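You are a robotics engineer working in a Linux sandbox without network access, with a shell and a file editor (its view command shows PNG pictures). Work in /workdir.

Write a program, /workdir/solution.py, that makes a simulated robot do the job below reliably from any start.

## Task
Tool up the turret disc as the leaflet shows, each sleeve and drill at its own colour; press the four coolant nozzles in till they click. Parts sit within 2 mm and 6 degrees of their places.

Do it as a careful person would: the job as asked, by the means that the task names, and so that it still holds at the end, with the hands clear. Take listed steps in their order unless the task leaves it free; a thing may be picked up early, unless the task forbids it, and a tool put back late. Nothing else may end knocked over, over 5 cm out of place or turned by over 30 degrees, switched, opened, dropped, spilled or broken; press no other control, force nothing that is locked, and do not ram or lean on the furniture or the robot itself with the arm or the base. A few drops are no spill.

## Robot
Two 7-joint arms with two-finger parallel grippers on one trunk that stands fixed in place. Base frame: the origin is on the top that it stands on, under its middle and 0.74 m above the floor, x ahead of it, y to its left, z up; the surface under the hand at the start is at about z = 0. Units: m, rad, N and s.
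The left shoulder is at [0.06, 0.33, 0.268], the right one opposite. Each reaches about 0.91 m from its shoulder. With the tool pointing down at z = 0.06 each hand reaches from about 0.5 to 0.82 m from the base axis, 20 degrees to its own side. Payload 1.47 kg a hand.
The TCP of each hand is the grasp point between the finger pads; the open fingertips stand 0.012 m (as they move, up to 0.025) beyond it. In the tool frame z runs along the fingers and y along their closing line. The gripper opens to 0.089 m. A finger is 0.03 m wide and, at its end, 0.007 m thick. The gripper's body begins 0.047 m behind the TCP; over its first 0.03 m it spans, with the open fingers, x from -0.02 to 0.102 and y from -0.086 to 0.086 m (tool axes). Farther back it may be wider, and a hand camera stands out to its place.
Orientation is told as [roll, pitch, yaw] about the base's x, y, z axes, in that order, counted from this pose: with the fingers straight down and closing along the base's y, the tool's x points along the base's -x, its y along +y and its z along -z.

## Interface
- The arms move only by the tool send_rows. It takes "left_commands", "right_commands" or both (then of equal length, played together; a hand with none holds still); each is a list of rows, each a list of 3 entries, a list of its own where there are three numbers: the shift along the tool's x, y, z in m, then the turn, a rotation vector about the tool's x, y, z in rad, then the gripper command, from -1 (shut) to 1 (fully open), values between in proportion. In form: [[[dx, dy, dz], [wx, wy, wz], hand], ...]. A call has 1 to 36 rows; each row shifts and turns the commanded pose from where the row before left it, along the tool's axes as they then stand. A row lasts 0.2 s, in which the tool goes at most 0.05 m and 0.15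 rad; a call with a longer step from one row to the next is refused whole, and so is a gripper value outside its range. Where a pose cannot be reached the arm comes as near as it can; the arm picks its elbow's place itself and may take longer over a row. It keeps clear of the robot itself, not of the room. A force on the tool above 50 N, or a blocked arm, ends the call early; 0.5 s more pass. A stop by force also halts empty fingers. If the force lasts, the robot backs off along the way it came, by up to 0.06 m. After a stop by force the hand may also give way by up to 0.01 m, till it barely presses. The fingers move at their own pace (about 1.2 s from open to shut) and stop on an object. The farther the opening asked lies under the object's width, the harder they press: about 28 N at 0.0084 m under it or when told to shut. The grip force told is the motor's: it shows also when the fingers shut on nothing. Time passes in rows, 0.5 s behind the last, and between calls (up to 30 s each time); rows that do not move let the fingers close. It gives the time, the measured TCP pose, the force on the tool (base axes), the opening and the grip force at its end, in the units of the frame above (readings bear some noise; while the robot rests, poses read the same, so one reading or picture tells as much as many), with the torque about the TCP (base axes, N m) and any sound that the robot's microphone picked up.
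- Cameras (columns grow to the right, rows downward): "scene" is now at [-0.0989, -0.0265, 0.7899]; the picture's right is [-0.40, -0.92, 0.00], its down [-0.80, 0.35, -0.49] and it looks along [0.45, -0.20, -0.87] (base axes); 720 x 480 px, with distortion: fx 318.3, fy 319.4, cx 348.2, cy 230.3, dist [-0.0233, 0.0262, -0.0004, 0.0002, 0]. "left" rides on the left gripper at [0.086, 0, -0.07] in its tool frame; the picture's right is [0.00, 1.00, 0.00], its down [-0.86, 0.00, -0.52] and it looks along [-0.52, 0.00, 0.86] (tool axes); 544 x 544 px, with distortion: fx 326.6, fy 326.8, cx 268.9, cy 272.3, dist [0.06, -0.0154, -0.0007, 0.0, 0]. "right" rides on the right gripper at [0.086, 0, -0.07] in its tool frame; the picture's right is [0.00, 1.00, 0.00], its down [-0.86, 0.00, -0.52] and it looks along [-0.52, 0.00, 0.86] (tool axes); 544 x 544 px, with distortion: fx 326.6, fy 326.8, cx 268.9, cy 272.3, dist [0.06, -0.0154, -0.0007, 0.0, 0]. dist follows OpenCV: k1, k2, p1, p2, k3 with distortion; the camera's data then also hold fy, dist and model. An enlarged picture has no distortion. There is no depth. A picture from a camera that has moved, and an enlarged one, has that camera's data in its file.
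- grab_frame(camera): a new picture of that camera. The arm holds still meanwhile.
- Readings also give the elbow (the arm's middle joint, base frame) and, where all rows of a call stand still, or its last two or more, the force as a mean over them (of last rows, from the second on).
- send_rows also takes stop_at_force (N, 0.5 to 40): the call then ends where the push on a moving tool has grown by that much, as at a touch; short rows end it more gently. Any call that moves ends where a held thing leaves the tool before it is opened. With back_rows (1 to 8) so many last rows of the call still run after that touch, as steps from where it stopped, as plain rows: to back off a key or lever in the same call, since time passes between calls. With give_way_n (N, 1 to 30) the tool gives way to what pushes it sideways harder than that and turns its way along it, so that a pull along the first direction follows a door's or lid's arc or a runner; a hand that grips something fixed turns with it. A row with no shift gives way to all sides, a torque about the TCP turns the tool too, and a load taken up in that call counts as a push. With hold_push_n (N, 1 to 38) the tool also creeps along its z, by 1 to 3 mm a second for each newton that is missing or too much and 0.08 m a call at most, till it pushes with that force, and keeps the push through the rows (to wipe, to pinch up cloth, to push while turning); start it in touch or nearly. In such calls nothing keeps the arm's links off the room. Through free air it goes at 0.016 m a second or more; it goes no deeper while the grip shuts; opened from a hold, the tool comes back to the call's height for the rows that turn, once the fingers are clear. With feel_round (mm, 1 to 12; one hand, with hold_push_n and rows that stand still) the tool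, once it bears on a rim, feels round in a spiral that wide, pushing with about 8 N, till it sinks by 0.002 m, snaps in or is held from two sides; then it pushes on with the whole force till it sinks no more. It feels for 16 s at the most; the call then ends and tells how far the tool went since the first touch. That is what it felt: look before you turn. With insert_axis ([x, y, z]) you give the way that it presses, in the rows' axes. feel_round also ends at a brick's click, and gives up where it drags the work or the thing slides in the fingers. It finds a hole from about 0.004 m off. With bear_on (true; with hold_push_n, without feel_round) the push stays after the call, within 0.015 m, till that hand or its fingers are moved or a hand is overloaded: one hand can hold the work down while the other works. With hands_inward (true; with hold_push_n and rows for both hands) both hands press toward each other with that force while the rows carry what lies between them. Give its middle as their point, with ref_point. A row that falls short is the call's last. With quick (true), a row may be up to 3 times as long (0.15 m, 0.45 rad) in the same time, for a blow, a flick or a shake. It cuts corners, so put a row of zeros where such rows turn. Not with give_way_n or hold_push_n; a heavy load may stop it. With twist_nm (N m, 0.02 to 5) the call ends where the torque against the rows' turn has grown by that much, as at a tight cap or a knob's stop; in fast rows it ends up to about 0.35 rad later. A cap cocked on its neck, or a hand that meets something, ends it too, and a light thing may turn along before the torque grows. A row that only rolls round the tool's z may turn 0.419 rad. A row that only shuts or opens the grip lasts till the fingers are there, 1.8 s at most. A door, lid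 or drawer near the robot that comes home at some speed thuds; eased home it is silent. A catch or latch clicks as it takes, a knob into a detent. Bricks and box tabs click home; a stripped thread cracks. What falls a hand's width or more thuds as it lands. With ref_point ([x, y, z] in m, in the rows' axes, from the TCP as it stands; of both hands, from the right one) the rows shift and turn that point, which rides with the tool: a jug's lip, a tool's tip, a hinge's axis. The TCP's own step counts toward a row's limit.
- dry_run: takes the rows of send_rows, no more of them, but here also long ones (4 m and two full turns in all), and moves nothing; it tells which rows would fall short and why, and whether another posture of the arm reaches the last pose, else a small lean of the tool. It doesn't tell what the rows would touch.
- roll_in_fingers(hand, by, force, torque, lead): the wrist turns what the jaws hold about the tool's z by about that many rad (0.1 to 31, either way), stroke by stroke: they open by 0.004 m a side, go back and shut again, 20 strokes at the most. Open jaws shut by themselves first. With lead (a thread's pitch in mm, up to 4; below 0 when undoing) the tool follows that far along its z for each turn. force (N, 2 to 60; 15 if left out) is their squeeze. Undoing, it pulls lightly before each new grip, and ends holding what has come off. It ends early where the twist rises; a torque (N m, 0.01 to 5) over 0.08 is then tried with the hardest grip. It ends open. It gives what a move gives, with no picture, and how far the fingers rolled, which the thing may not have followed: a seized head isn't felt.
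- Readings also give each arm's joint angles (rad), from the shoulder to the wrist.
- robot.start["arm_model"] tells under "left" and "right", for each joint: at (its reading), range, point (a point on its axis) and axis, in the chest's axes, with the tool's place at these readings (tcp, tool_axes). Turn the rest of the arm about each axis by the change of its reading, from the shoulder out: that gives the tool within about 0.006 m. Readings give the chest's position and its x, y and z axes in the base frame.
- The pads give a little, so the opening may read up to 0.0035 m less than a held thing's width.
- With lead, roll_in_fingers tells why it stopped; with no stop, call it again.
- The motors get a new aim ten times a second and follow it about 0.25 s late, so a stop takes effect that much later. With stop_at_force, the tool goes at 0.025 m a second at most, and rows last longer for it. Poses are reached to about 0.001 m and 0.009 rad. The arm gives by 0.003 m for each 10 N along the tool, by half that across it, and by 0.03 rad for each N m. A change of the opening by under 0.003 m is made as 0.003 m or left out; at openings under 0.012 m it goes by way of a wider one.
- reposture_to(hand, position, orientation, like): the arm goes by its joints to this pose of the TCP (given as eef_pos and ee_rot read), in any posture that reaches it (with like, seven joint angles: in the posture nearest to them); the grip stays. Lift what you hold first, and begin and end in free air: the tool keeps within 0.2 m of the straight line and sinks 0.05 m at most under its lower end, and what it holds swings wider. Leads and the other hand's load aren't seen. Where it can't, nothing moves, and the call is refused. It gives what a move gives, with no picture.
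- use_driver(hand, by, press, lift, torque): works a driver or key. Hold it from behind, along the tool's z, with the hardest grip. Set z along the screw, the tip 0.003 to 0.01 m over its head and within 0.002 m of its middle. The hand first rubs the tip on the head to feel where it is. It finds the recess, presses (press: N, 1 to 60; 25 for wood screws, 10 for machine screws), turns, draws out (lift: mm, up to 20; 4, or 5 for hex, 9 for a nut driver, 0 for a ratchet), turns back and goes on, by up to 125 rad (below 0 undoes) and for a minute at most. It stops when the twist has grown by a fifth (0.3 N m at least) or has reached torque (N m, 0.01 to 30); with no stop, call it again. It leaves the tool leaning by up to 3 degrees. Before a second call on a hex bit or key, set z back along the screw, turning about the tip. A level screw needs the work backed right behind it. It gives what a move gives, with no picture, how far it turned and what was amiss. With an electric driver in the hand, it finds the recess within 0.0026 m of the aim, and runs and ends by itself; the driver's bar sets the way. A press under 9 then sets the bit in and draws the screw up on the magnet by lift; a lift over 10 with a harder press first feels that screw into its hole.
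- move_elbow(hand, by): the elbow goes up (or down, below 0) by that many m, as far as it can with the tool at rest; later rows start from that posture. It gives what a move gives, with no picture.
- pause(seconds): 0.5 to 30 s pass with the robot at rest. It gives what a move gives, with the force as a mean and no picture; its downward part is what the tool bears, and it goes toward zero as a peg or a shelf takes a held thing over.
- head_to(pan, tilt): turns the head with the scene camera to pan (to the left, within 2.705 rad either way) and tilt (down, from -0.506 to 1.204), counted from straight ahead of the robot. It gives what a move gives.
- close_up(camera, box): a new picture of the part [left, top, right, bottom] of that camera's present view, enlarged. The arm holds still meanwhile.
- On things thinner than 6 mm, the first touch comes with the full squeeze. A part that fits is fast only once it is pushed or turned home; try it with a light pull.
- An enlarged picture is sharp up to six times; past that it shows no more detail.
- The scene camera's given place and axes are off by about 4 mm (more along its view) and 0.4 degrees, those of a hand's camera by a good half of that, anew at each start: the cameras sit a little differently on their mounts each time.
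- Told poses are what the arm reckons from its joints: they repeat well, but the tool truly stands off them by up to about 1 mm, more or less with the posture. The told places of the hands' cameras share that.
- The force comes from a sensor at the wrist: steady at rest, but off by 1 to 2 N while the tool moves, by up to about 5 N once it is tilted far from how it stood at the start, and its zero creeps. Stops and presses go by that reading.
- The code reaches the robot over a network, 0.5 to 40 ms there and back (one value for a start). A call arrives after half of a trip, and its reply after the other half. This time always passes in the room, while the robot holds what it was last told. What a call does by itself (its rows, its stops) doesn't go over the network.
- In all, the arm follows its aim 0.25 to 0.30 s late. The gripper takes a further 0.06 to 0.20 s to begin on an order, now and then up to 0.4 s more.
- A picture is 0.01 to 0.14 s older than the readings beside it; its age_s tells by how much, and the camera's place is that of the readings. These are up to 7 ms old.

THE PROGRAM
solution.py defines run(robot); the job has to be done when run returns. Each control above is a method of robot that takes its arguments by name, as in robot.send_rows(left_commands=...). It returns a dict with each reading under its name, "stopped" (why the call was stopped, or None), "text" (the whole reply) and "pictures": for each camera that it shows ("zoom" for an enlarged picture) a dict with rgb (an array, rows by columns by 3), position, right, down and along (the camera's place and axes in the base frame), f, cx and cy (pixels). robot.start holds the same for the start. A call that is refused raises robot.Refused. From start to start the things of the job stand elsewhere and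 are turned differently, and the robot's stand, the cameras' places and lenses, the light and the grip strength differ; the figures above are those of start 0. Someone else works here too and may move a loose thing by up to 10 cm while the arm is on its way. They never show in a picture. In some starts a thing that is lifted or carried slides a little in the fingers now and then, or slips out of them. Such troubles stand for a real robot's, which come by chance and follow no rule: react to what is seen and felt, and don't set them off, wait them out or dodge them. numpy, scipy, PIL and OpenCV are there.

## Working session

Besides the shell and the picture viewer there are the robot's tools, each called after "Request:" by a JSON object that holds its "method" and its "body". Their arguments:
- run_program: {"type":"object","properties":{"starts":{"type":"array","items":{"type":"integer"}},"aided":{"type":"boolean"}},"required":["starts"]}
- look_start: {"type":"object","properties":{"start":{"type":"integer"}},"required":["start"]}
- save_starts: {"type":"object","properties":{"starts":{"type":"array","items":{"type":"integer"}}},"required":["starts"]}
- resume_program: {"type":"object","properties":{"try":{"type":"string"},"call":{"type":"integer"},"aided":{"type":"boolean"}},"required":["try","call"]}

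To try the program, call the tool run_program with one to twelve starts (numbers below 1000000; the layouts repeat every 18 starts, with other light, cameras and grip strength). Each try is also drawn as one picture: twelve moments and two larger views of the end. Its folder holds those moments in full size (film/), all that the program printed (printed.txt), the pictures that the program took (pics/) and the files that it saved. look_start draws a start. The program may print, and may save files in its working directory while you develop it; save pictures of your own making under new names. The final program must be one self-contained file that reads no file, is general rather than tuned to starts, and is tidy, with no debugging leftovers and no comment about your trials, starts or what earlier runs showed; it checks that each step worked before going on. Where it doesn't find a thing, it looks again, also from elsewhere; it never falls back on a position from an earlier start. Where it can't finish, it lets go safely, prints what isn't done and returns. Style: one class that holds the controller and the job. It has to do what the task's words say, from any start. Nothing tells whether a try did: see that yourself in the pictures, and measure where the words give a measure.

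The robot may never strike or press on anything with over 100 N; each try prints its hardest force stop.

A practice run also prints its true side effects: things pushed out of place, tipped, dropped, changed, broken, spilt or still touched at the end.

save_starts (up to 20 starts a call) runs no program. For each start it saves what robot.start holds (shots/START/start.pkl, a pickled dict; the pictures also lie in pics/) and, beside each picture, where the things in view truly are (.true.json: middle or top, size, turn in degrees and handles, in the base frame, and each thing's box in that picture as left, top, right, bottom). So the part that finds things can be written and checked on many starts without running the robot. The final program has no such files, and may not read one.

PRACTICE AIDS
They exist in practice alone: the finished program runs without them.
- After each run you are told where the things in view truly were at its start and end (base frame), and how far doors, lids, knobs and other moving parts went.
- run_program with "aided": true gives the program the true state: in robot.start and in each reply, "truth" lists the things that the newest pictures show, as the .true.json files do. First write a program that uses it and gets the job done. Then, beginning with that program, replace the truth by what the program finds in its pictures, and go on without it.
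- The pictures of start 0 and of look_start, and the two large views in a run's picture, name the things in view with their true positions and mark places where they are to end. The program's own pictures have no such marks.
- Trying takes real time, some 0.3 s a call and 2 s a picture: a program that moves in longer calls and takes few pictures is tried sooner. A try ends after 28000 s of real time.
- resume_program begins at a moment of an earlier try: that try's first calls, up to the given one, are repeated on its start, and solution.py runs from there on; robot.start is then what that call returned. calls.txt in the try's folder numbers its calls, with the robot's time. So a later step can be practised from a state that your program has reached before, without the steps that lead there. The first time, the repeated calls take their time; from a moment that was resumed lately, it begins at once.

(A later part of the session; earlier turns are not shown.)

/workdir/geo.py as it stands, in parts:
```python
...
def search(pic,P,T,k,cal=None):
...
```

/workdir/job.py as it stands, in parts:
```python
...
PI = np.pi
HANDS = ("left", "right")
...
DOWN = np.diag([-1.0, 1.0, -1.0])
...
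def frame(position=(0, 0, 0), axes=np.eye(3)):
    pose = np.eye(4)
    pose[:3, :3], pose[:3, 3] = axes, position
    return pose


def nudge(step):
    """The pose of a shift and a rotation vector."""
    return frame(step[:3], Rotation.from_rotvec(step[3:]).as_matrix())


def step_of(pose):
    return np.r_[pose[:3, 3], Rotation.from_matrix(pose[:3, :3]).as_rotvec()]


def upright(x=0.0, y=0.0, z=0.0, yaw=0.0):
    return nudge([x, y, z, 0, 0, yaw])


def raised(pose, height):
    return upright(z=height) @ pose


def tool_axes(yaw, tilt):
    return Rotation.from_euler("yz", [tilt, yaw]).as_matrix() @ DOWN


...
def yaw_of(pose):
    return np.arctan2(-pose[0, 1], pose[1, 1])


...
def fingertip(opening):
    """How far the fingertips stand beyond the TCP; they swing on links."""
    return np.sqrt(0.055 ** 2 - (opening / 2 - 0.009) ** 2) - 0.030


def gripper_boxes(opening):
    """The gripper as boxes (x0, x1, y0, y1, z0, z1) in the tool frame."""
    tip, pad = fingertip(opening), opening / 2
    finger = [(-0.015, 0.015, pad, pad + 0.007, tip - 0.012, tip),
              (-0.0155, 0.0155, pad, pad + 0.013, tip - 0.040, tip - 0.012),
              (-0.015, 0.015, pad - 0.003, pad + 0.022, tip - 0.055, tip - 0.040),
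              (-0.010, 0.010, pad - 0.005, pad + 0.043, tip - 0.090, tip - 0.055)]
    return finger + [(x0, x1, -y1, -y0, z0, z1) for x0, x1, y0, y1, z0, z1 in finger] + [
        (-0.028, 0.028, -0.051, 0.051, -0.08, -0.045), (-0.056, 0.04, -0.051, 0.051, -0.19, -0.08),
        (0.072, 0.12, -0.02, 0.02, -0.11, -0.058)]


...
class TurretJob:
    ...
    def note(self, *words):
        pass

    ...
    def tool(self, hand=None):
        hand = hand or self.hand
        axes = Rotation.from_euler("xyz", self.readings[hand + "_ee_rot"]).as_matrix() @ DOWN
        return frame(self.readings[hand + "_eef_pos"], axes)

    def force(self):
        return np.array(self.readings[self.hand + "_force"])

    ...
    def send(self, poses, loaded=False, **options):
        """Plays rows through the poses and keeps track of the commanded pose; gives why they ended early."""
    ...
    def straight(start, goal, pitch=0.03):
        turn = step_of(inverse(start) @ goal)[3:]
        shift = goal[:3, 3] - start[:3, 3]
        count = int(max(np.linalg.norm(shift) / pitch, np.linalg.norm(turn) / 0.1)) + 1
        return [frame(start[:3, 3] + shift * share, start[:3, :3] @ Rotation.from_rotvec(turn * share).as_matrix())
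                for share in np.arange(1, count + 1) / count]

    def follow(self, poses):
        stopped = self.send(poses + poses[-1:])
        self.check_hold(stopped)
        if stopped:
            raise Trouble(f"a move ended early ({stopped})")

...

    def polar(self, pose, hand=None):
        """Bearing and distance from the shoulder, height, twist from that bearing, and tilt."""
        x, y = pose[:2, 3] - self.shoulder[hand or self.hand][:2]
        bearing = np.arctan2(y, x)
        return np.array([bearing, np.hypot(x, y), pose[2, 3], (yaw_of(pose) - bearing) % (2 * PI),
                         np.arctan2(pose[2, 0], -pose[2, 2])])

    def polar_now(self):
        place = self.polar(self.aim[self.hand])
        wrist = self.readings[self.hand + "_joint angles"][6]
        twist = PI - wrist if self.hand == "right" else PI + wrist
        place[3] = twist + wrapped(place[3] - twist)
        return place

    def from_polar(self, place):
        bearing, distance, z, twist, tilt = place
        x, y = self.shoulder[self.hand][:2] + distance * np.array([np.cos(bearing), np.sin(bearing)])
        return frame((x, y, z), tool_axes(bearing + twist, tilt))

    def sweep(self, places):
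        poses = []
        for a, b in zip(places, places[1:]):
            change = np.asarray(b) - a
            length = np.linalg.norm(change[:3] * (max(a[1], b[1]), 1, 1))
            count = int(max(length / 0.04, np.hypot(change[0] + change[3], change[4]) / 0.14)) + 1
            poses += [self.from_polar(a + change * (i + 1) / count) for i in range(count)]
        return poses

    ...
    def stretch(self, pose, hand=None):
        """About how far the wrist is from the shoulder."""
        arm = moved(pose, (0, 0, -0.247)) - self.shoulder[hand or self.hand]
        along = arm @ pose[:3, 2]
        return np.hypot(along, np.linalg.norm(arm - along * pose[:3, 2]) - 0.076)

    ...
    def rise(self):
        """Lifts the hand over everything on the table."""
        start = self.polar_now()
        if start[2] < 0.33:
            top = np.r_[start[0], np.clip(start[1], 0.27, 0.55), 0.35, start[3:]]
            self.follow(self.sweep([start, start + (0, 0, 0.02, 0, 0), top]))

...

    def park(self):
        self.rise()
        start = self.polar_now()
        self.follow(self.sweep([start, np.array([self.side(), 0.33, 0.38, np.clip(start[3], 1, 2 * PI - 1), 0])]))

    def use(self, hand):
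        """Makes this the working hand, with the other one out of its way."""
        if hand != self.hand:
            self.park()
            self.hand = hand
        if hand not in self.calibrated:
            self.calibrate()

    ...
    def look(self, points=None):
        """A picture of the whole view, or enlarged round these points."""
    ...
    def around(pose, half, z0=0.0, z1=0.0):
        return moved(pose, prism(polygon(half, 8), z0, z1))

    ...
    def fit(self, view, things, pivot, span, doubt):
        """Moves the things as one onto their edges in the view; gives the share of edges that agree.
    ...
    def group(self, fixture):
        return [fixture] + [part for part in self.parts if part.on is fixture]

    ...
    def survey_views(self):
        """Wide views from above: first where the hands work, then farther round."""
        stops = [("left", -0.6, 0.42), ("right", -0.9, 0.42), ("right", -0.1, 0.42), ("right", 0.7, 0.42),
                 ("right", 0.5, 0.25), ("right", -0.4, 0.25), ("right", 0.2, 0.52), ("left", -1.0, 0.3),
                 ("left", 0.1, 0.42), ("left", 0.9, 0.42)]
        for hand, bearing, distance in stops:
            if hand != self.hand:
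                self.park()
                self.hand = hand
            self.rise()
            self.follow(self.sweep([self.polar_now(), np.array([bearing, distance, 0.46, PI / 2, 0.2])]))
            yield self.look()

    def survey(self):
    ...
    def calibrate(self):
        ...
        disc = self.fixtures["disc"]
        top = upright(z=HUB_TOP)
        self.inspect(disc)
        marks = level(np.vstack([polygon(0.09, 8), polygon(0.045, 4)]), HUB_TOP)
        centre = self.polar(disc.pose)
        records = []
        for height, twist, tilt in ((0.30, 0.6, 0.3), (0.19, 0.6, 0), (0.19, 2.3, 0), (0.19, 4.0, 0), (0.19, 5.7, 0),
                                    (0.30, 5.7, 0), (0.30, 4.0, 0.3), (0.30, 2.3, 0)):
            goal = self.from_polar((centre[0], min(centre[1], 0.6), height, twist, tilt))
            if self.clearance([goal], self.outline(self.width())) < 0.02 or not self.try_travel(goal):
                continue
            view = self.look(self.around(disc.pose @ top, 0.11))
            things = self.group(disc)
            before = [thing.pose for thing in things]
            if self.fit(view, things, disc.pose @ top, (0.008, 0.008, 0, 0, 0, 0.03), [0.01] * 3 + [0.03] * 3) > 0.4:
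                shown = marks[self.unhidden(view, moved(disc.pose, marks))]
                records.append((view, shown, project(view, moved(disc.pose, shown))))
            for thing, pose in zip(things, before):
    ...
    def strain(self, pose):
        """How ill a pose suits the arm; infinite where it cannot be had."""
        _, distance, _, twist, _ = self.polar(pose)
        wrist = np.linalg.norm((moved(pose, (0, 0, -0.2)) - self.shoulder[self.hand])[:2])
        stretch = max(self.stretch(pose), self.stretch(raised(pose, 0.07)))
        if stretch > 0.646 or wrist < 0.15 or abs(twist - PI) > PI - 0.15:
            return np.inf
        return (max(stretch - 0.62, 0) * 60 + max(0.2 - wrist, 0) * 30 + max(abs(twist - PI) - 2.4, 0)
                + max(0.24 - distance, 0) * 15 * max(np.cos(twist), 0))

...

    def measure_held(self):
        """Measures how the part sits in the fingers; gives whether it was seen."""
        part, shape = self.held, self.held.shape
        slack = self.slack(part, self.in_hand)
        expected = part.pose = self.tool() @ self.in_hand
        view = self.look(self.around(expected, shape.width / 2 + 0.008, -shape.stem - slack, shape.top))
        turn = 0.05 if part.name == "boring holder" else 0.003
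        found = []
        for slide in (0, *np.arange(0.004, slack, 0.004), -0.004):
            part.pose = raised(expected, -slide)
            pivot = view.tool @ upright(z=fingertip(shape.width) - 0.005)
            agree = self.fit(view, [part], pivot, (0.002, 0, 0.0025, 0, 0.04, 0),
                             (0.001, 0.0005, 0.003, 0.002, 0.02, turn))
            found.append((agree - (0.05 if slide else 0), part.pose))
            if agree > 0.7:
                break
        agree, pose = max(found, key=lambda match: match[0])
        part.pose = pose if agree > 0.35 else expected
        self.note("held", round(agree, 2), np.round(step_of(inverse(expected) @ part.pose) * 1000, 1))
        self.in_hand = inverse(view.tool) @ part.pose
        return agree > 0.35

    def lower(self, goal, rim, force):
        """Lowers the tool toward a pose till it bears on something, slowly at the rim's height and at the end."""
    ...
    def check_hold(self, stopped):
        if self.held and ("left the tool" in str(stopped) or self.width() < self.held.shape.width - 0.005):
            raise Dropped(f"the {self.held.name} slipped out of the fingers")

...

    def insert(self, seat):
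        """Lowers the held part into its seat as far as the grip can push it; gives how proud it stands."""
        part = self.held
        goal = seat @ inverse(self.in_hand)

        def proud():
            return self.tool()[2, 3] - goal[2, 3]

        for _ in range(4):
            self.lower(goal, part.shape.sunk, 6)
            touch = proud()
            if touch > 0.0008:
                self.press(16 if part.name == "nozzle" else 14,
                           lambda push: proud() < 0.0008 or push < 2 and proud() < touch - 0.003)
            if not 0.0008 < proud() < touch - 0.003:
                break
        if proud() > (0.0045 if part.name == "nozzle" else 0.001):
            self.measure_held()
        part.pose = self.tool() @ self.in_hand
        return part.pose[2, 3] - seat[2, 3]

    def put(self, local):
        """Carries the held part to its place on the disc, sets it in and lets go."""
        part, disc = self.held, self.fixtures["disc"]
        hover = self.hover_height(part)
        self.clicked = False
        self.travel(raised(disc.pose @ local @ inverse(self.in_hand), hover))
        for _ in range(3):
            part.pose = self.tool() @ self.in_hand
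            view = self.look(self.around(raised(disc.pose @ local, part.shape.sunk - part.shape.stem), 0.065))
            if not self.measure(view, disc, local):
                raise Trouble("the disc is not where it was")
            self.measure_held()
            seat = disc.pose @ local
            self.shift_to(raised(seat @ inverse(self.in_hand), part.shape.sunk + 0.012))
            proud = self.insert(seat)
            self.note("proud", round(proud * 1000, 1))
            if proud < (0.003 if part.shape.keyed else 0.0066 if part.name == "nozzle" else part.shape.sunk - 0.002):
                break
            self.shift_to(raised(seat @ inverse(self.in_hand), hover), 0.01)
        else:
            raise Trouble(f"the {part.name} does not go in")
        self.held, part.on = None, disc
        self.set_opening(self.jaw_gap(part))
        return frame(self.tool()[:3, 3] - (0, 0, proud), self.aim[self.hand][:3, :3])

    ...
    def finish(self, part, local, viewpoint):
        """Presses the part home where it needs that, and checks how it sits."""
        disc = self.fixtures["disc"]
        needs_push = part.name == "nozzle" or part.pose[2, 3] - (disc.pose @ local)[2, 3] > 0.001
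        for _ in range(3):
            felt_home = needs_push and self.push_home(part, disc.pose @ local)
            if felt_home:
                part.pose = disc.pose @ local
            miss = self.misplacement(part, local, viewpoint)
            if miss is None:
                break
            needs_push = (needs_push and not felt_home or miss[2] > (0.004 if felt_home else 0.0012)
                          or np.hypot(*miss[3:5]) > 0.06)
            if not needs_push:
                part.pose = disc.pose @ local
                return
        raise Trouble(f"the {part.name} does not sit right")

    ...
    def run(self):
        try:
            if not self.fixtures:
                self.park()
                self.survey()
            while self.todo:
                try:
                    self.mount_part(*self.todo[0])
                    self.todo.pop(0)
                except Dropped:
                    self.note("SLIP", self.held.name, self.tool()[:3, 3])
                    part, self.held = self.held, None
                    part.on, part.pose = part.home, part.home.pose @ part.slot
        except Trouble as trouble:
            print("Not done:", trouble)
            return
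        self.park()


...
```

View /workdir/v/a.png

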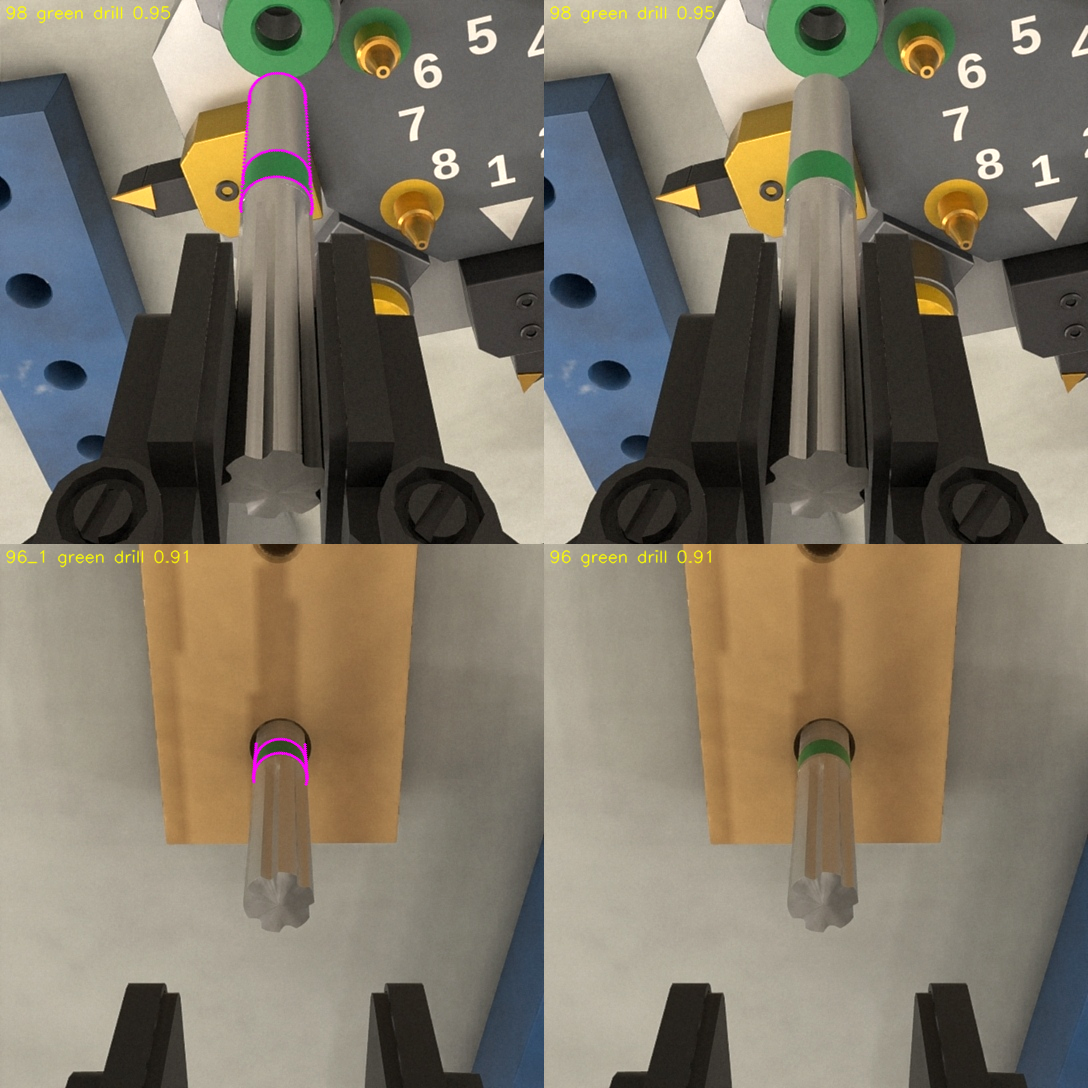

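```bash
cd /workdir && for s in 2 4 6 8 9 12; do grep -A40 "===== .* drill" runs/021_start$s/log.txt | grep "=====\|held\|lower\|sits\|proud" | sed 's/\[[0-9]*s c[0-9]* v[0-9]*\] //; s/stopped in row//' | cut -c1-75 | awk '/=====/{printf "\n%s:",$2} !/=====/{printf " | %s",$0}' | tr -s ' '| cut -c1-260; done
```

```text
red: | held 0.99 [ -0.2 0. 1.4 -10.5 0.2 -0. ] | lower 16 (r [-1.5 0. 0.5] [ 0.87 0.07 -0.94 3.23 -0.49 -3.21] | proud 1.0 | sits 0.9 [ 0.2 0.3 1.7 -6.9 2.2 -0. ] | lower 7 (ri [-1.2 0. 0.6] [ 0.26 -0.25 -0.29 3. -2. -2.13] | sits 0.92 [ 0.2 0.3 1.7 -6.6 0.7 -
yellow: | held 0.99 [ 0. -0.1 0.9 -7.9 0.6 0. ] | lower 15 (r [-0.9 -0.2 -0.2] [ 0.41 -0.47 -0.2 -1.46 0.09 1.21] | proud 0.2 | sits 0.96 [ 0. 0.6 0.9 0.8 -0.7 0. ]
blue: | held 0.95 [ 0.2 -0.8 0.3 -11.8 1. 0. ] | lower 15 (r [-1.3 0. -0.1] [ 0.35 -0.53 0.68 -3.03 1.22 -1.32] | proud -0.7 | sits 0.87 [-0.3 0.5 -0.4 0.8 -3.2 0. ]
green: | held 0.95 [ -0.3 0.9 2.2 -10.7 1.5 -0. ] | lower 16 (r [-0.8 0. 0.1] [ 0.9 -0.17 -1.13 3.45 -0.7 -2.49] | held 0.97 [ 0.2 -0.2 1.2 -12.9 -0.3 -0. ] | proud 2.4 | lower 7 (ri [-0.9 0. 0.6] [ 0.82 -0.86 0.03 -2. 0. -2.65] | sits 0.93 [ 0.1 0.4 2.5 -7.9 

red: | held 0.99 [-0. 0.4 0.3 7.2 -1.1 0. ] | lower 15 (r [-0.4 0.2 0.2] [ 0.53 -0.27 -0.61 3.06 1.81 4.95] | proud 0.6 | sits 0.76 [ 0.1 -0.5 0.4 3.3 0.7 0. ]
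yellow: | held 0.99 [-0.3 0.5 0.3 7.2 1.8 0. ] | lower 15 (r [-0.5 -0.5 0.7] [ 0.34 -0.33 -0.29 -1.81 -0.19 -0.31] | proud 0.3 | sits 0.93 [ 0. -0.9 0.3 -1.2 2.1 0. ]
blue: | held 0.8 [ 0.1 0.7 -0.9 0.7 -0.2 -0. ] | lower 15 (r [-0.6 0.2 0.4] [-0.06 -0.44 0.8 -1.78 1.3 2.5 ] | proud -0.8 | sits 0.76 [-0.1 -0.3 -1.2 -5.8 -2.9 0. ]
green: | held 0.95 [ 0.2 -0.6 2.5 9.8 7. 0. ] | lower 16 (r [ 1.6 0.4 -0.6] [ 0.76 -0.2 -2.17 -1.2 5.99 -0.98] | held 0.97 [ 0. -0. 1.3 9. 5.1 0. ] | proud 4.0 | lower 8 (ri [0.2 0.1 0.6] [ 0.66 -0.23 -0.22 0. 3. -1.7 ] | sits 0.92 [ 0.4 -0.5 3.2 4.5 1.8 -0. ]

red: | held 0.98 [-0.1 0.2 1. -9.4 1.2 0. ] | lower 16 (r [-0.3 -0.4 0.9] [ 0.64 -0.04 -0.94 1.23 -3.39 -1.51] | proud 0.9 | sits 0.84 [-0. 0.3 0.5 -3.6 0.5 0. ]
yellow: | held 0.99 [-0.1 -0.5 0.7 -7.9 -1. -0. ] | lower 16 (r [-0.2 -0.3 0.6] [ 0.79 -0.36 -0.97 0.97 -3.92 2.6 ] | held 0.99 [ 0.1 0.8 1.2 2.5 -0.9 0. ] | proud 2.2 | lower 7 (ri [-0.2 0. 1.1] [ 0.33 0.09 -0.98 -0. 2. 1.88] | sits 0.92 [ 0.2 0.5 1.1 1.5 2.6
blue: | held 0.87 [ 0. -0.5 -0.4 -3.3 0.6 -0. ] | lower 16 (r [-0.3 -0.2 1. ] [ 0.35 -0.33 0.28 -0.36 -2.31 -4.57] | proud -0.3 | sits 0.83 [-0. 0.4 -0.7 1.2 0.4 -0. ]
green: | held 0.92 [ 0.3 0.7 1.8 -7.5 -2.8 0. ] | lower 15 (r [-0.4 -0.4 0.8] [ 0.77 -0.3 -1.54 -2.81 -2.53 1.23] | held 0.94 [ 0. 0.1 1.3 -8.8 0.1 0. ] | proud 2.8 | lower 7 (ri [ 0.1 -0.2 1.2] [-0.15 -0.37 -0.46 3. 2. 1.3 ] | sits 0.93 [ 0.1 0.4 1.9 -10.4 1.

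red: | held 0.99 [ -0.2 -0.5 0.2 -10.4 0.1 -0. ] | lower 15 (r [-0.9 -0.6 0.9] [ 0.4 -0.25 -0.49 0.1 -2.43 -0.25] | proud 0.5 | sits 0.8 [-0.1 0.3 -0.1 -3.9 -0.2 0. ]
yellow: | held 0.99 [-0. -0.3 0.2 -6.4 -0.6 0. ] | lower 16 (r [-1. -0.8 0.6] [ 0.91 -0.46 -0.18 -4.62 -4.38 0.91] | proud 0.2 | sits 0.94 [-0.1 0.8 0.1 0.8 -0.2 0. ]
blue: | held 0.78 [ 0.1 -1.5 -0.9 -7.1 -3.3 -0. ] | lower 16 (r [-0.6 -0.8 0.7] [ 0.34 -0.15 0.43 0.66 -1.05 -2.55] | proud -0.4 | sits 0.79 [-0. 0.5 -1.4 2.4 -2.1 -0. ]
green: | held 0.9 [ 0.3 0.1 1.6 -11.1 -3.9 0. ] | lower 16 (r [-0.3 -2. 0.5] [-0.25 -0.38 -1.64 0.14 2.92 -1.76] | held 0.95 [-0. 0.9 1.9 -5.4 -0.2 0. ] | proud 3.6 | lower 7 (ri [-0.5 -0.8 0.8] [ 0.08 -0.85 -1.02 2. -2. -0.23] | sits 0.88 [-0.1 0.3 1.9 -7. -0

red: | held 0.97 [ 0.1 -0. -0.3 -0.8 -0.1 -0. ] | lower 16 (r [-0.7 -0.1 0.4] [ 0.62 -0.41 -0.53 -2.06 -5.78 -1. ] | proud 0.5 | sits 0.79 [-0.1 0.5 0.8 -4.7 -4.8 0. ]
yellow: | held 0.96 [ 0. -0. -2.7 -3. 1.4 -0. ] | lower 16 (r [ 0. -0.9 0.1] [ 0.65 -0.13 -0.4 1.4 -4.02 -4.66] | proud 0.4 | sits 0.84 [-0.3 0.7 0.4 3.9 -2.9 -0. ]
blue: | DROP blue drill tool [0.5249 0.1857 0.1786] home [0.52439816 0.18609178 0.0
blue: | held 0.74 [-0.1 -0.8 -0.2 -2.3 1.3 -0. ] | lower 16 (r [-0.8 -0.3 0.6] [ 0.47 0.09 0.24 -0.73 -4.28 1.33] | proud -0.2 | sits 0.82 [ 0.1 0.6 -0.1 4. 3.8 -0. ]
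green: | held 0.87 [-0.3 1.2 2.2 -9.8 2.7 -0. ] | lower 16 (r [-0.1 0. 0.6] [ 0.81 -0.29 -1.16 0.61 3.13 2.04] | held 0.94 [ 0.2 -0.9 1.6 -26.4 -0.4 -0.1] | proud 2.8 | lower 7 (ri [ 0.3 -0.3 0.7] [ 0.96 -0.37 -0.16 4. -2. -0.56] | sits 0.89 [ 0.1 0.4 2.4 -8. 

red: | held 1.0 [ 0.1 0.1 0.7 5.2 -1.7 0. ] | lower 16 (r [ 0.1 -0.7 0.6] [ 0.67 -0.19 -0.48 -2.34 -3.22 0.25] | proud 0.5 | sits 0.77 [-0. -0.4 -0.2 1.6 -0.8 0. ]
yellow: | held 0.99 [ 0.2 0.3 0.7 7.9 -2.6 -0. ] | lower 16 (r [-0.3 -0.6 0.3] [ 0.49 -0.08 -0.11 -0.43 1.13 0.06] | proud 0.1 | sits 0.96 [ 0.1 -0.7 0.8 1.5 1.4 0. ]
blue: | held 0.95 [-0.1 0.5 0.1 1.4 -0.6 0. ] | lower 16 (r [-0.1 -0.5 0.8] [ 0.33 -0.46 0.6 0.61 2.57 -1.65] | proud -0.6 | sits 0.9 [ 0.3 -0.5 0.4 0.6 0.3 0. ]
green: | held 0.91 [ 0.5 -0.1 1.9 10.7 2.5 -0. ] | lower 16 (r [ 0.2 -0.7 0.3] [ 0.43 -0.5 -1.09 -3.82 -3.54 0.1 ] | held 0.95 [-0.2 -0.4 1.4 5.3 4.3 -0. ] | proud 2.7 | lower 7 (ri [ 0.7 -0.3 0. ] [ 0.03 0.12 0.04 0. -2. 2.21] | sits 0.87 [ 0.2 -0.5 2.9 5.3 0
```

```bash
cd /workdir && for d in runs/021_*; do echo -n "$(grep shut $d/log.txt | awk '{print $6}' | sort -n | sed -n '1p;$p' | tr '\n' ' ') | "; done; echo; cp job.py job_v2.py; grep -n "move_elbow" runs/02[23]*/replies.txt | cut -c1-400 | head -3; sed -n 1,3p runs/021_start2/replies.txt | cut -c1-500
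```

```text
 | 27.3 28.2  | 27.2 28.3  | 27.2 28.3  | 27.2 28.4  | 27.4 28.3  | 27.2 28.5  | 27.5 28.4  | 27.4 28.4  | 28.0 28.4  | 27.2 28.6  | 27.4 28.3  | 
runs/023_start7/replies.txt:42:189 move_elbow right {'hand': 'right', 'by': 0.3} 242.9 [0.3871, -0.1824, 0.1654] [0.002, 0.005, -0.854] F [0.0, 0.8, -0.8] w 0.027 0.1 j [-0.089, -0.33, 0.494, 2.527, 0.202, 0.918, -2.028] None ['right hand out of reach, approached as far as the arm can: row 1']
1 send_rows right {'right_commands': 7} 2.0 [0.2386, -0.6072, 0.3798] [-0.002, 0.002, 0.555] F [0.1, -0.1, 0.1] w 0.0888 0.1 j [-1.115, -0.485, 0.084, 2.061, 0.038, 1.562, 1.546] None []
2 send_rows left {'left_commands': 4} 3.4 [0.4627, -0.0062, 0.3503] [0.0, -0.002, 0.002] F [0.1, 0.1, 0.0] w 0.0888 0.1 j [0.574, 0.169, 0.138, 1.487, -0.024, 1.487, -2.428] None []
3 send_rows left {'left_commands': 9} 5.8 [0.4063, 0.0928, 0.46] [0.002, 0.199, 0.974] F [0.0, 0.3, -0.1] w 0.0888 0.0 j [0.452, -0.096, 0.024, 1.484, 0.204, 1.775, -1.655] None []
```

```bash
cd /workdir && cat > ed.py <<'E'
"""helper: rep(old,new) edits job.py with exact unique match; fn(name,text) replaces a whole method"""
import re
def rep(a,b,path='job.py'):
    s=open(path).read(); assert s.count(a)==1,(s.count(a),a); open(path,'w').write(s.replace(a,b))
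def fn(name,text,path='job.py'):
    s=open(path).read()
    m=re.search(r'^(    @staticmethod\n)?(?(1)    |(    )?)def '+name+r'\(',s,re.M); assert m,name
    ind=4 if m.group(0).startswith(' ') else 0
    body=s.index('\n',s.index('def '+name+'(',m.start()))
    e=re.search(r'\n\n+(?= {0,%d}\S)'%ind,s[body:]); end=body+e.start() if e else len(s)-1
    open(path,'w').write(s[:m.start()]+text.strip('\n')+s[end:])
E
python3 - <<'E'
from ed import *
fn('tool_axes','''
def tool_axes(yaw, tilt, roll=0.0):
    return Rotation.from_euler("yxz", [tilt, roll, yaw]).as_matrix() @ DOWN
''')
fn('polar','''
    def polar(self, pose, hand=None):
        """Bearing and distance from the shoulder, height, twist from that bearing, tilt and roll."""
        x, y = pose[:2, 3] - self.shoulder[hand or self.hand][:2]
        bearing = np.arctan2(y, x)
        return np.array([bearing, np.hypot(x, y), pose[2, 3], (yaw_of(pose) - bearing) % (2 * PI),
                         np.arctan2(pose[2, 0], -pose[2, 2]), np.arcsin(np.clip(pose[2, 1], -1, 1))])
''')
fn('from_polar','''
    def from_polar(self, place):
        bearing, distance, z, twist, tilt, roll = place
        x, y = self.shoulder[self.hand][:2] + distance * np.array([np.cos(bearing), np.sin(bearing)])
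        return frame((x, y, z), tool_axes(bearing + twist, tilt, roll))
''')
rep("count = int(max(length / 0.04, np.hypot(change[0] + change[3], change[4]) / 0.14)) + 1",
    "turn = np.hypot(abs(change[0] + change[3]) + 0.5 * abs(change[4]), np.hypot(*change[4:]))\n            count = int(max(length / 0.04, turn / 0.14)) + 1")
rep("start + (0, 0, 0.02, 0, 0), top]","start + (0, 0, 0.02, 0, 0, 0), top]")
fn('park','''
    def park(self):
        """Takes the hand aside, with the elbow up."""
        self.rise()
        start = self.polar_now()
        aside = np.array([self.side(), 0.33, 0.38, np.clip(start[3], 1, 2 * PI - 1), 0, 0])
        self.follow(self.sweep([start, aside]))
        self.readings = self.robot.move_elbow(hand=self.hand, by=0.3)
        self.aim[self.hand] = self.tool()
''')
rep("np.array([bearing, distance, 0.46, PI / 2, 0.2])","np.array([bearing, distance, 0.46, PI / 2, 0.2, 0])")
rep("height, twist, tilt))\n            if self.clearance","height, twist, tilt, 0))\n            if self.clearance")
rep("""        if stretch > 0.646 or wrist < 0.15 or""","""        if stretch > 0.646 or self.stretch(pose) < 0.145 or wrist < 0.15 or""")
rep("(-0.056, 0.04, -0.051, 0.051, -0.19, -0.08),\n        (0.072,","(-0.056, 0.04, -0.051, 0.051, -0.19, -0.08),\n        (-0.055, 0.055, -0.055, 0.055, -0.29, -0.19), (0.072,")
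fn('press','''
    def press(self, most, enough, wiggle=0.0):
        """Presses down from a touch, in steps, till there is enough or the most force gets it no farther.

        Under load the arm gives outward as well as upward, so the aim also leans inward and
        yields to the side force that is left.  A wiggle about the upright eases a tight fit.
        """
        work = self.in_hand if self.held else np.eye(4)
        start, zero = (self.tool() @ work)[:3, 3], self.force()
        axes = (self.aim[self.hand] @ work)[:3, :3]
        bearing = self.polar(self.tool())[0]
        lean, side = np.array([-0.4 * np.cos(bearing), -0.4 * np.sin(bearing), -1]), np.zeros(2)
        here, push, stalls = start, np.zeros(3), 0
        for step in range(30):
            height = here[2]
            depth = self.tool()[2, 3] - self.aim[self.hand][2, 3] + np.clip(0.0006 * (most - push[2]), -0.002, 0.0022)
            twisted = upright(yaw=wiggle * (-1) ** step)[:3, :3] @ axes
            goal = frame(np.r_[start[:2] + side, height] + lean * depth, twisted) @ inverse(work)
            stopped = self.send([goal, goal], loaded=True)
            self.check_hold(stopped)
            here, push = (self.tool() @ work)[:3, 3], self.force() - zero
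            side += 0.00015 * push[:2] + 0.3 * (start - here)[:2]
            stalls = stalls + 1 if push[2] > most - 2 and height - here[2] < 0.0002 else 0
            self.note("press", np.round((here - start) * 1000, 1), np.round(push, 1), self.clicked)
            if stopped or enough(push[2]) or stalls > (3 if wiggle else 0):
                break
        relaxed = frame(here, axes) @ inverse(work)
        self.send(self.straight(self.aim[self.hand], relaxed, 0.006) + [relaxed])
''')
fn('insert','''
    def insert(self, seat):
        """Lowers the held part into its seat as far as the grip can push it; gives how proud it stands."""
        part = self.held
        goal = seat @ inverse(self.in_hand)
        snaps = part.name == "nozzle"

        def proud():
            return self.tool()[2, 3] - goal[2, 3]

        def enough(push):
            if snaps:
                return self.clicked or proud() < -0.0008
            return proud() < 0.0008 or push < 2 and proud() < touch - 0.003

        for _ in range(4):
            self.lower(goal, part.shape.sunk, 6)
            touch = proud()
            if touch > 0.0008:
                self.press(18 if snaps else 14, enough, 0 if part.shape.keyed else 0.07)
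            if snaps or not 0.0008 < proud() < touch - 0.003:
                break
        if proud() > 0.001 or snaps and not self.clicked:
            self.measure_held()
        part.pose = self.tool() @ self.in_hand
        return part.pose[2, 3] - seat[2, 3]
''')
fn('measure_held','''
    def measure_held(self, thorough=False):
        """Measures how the part sits in the fingers, where it may have slid and swung; gives whether it was seen."""
        part, shape = self.held, self.held.shape
        slack = self.slack(part, self.in_hand)
        expected = part.pose = self.tool() @ self.in_hand
        view = self.look(self.around(expected, shape.width / 2 + 0.012, -shape.stem - slack, shape.top))
        pivot = view.tool @ upright(z=fingertip(shape.width) - 0.005)
        turn = 0.05 if part.name == "boring holder" else 0.003
        best, pose = 0.0, expected
        for swing in (0, 0.12, -0.12, 0.24, -0.24, 0.36, -0.36, 0.48, -0.48, 0.6, -0.6):
            span = (0.006, 0, 0.003, 0, 0.07, 0) if swing else (0.002, 0, 0.0025, 0, 0.05, 0)
            for slide in (0, *np.arange(0.004, slack, 0.004), -0.004):
                part.pose = pivot @ nudge([0, 0, 0, 0, swing, 0]) @ inverse(pivot) @ raised(expected, -slide)
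                agree = self.fit(view, [part], pivot, span, (max(0.001, span[0]), 0.0005, 0.003, 0.002, span[4] / 2, turn))
                agree -= 0.05 * (slide != 0) + 0.05 * (swing != 0)
                if agree > best:
                    best, pose = agree, part.pose
                if best > 0.7:
                    break
            if best > (0.7 if thorough or swing else 0.5):
                break
        part.pose = pose if best > 0.35 else expected
        self.note("held", round(best, 2), np.round(step_of(inverse(expected) @ part.pose) * 1000, 1))
        self.in_hand = inverse(view.tool) @ part.pose
        return best > 0.35
''')
rep("(max(0.001, span[0]), 0.0005, 0.003, 0.002, span[4] / 2, turn)","(span[0] / 2, 0.0005, 0.003, 0.002, span[4] / 2, turn)")
rep("for _ in range(3):\n            part.pose = self.tool() @ self.in_hand\n","for attempt in range(3):\n            part.pose = self.tool() @ self.in_hand\n")
rep("            self.measure_held()\n            seat = disc.pose @ local\n","            self.measure_held(thorough=attempt > 0)\n            seat = disc.pose @ local\n")
rep("""            if proud < (0.003 if part.shape.keyed else 0.0066 if part.name == "nozzle" else part.shape.sunk - 0.002):""",
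"""            if proud < (0.003 if part.shape.keyed else part.shape.sunk - (0.0025 if attempt < 2 else 0.001)):""")
rep("""needs_push = part.name == "nozzle" or part.pose""","""needs_push = part.name == "nozzle" and not self.clicked or part.pose""")
rep("""                self.survey()
""","""                self.survey()
                disc = self.fixtures["disc"].pose
                self.use(min(HANDS, key=lambda hand: self.polar(disc, hand)[1]))
""")
E
./build && echo ok
```

```text
ok
```

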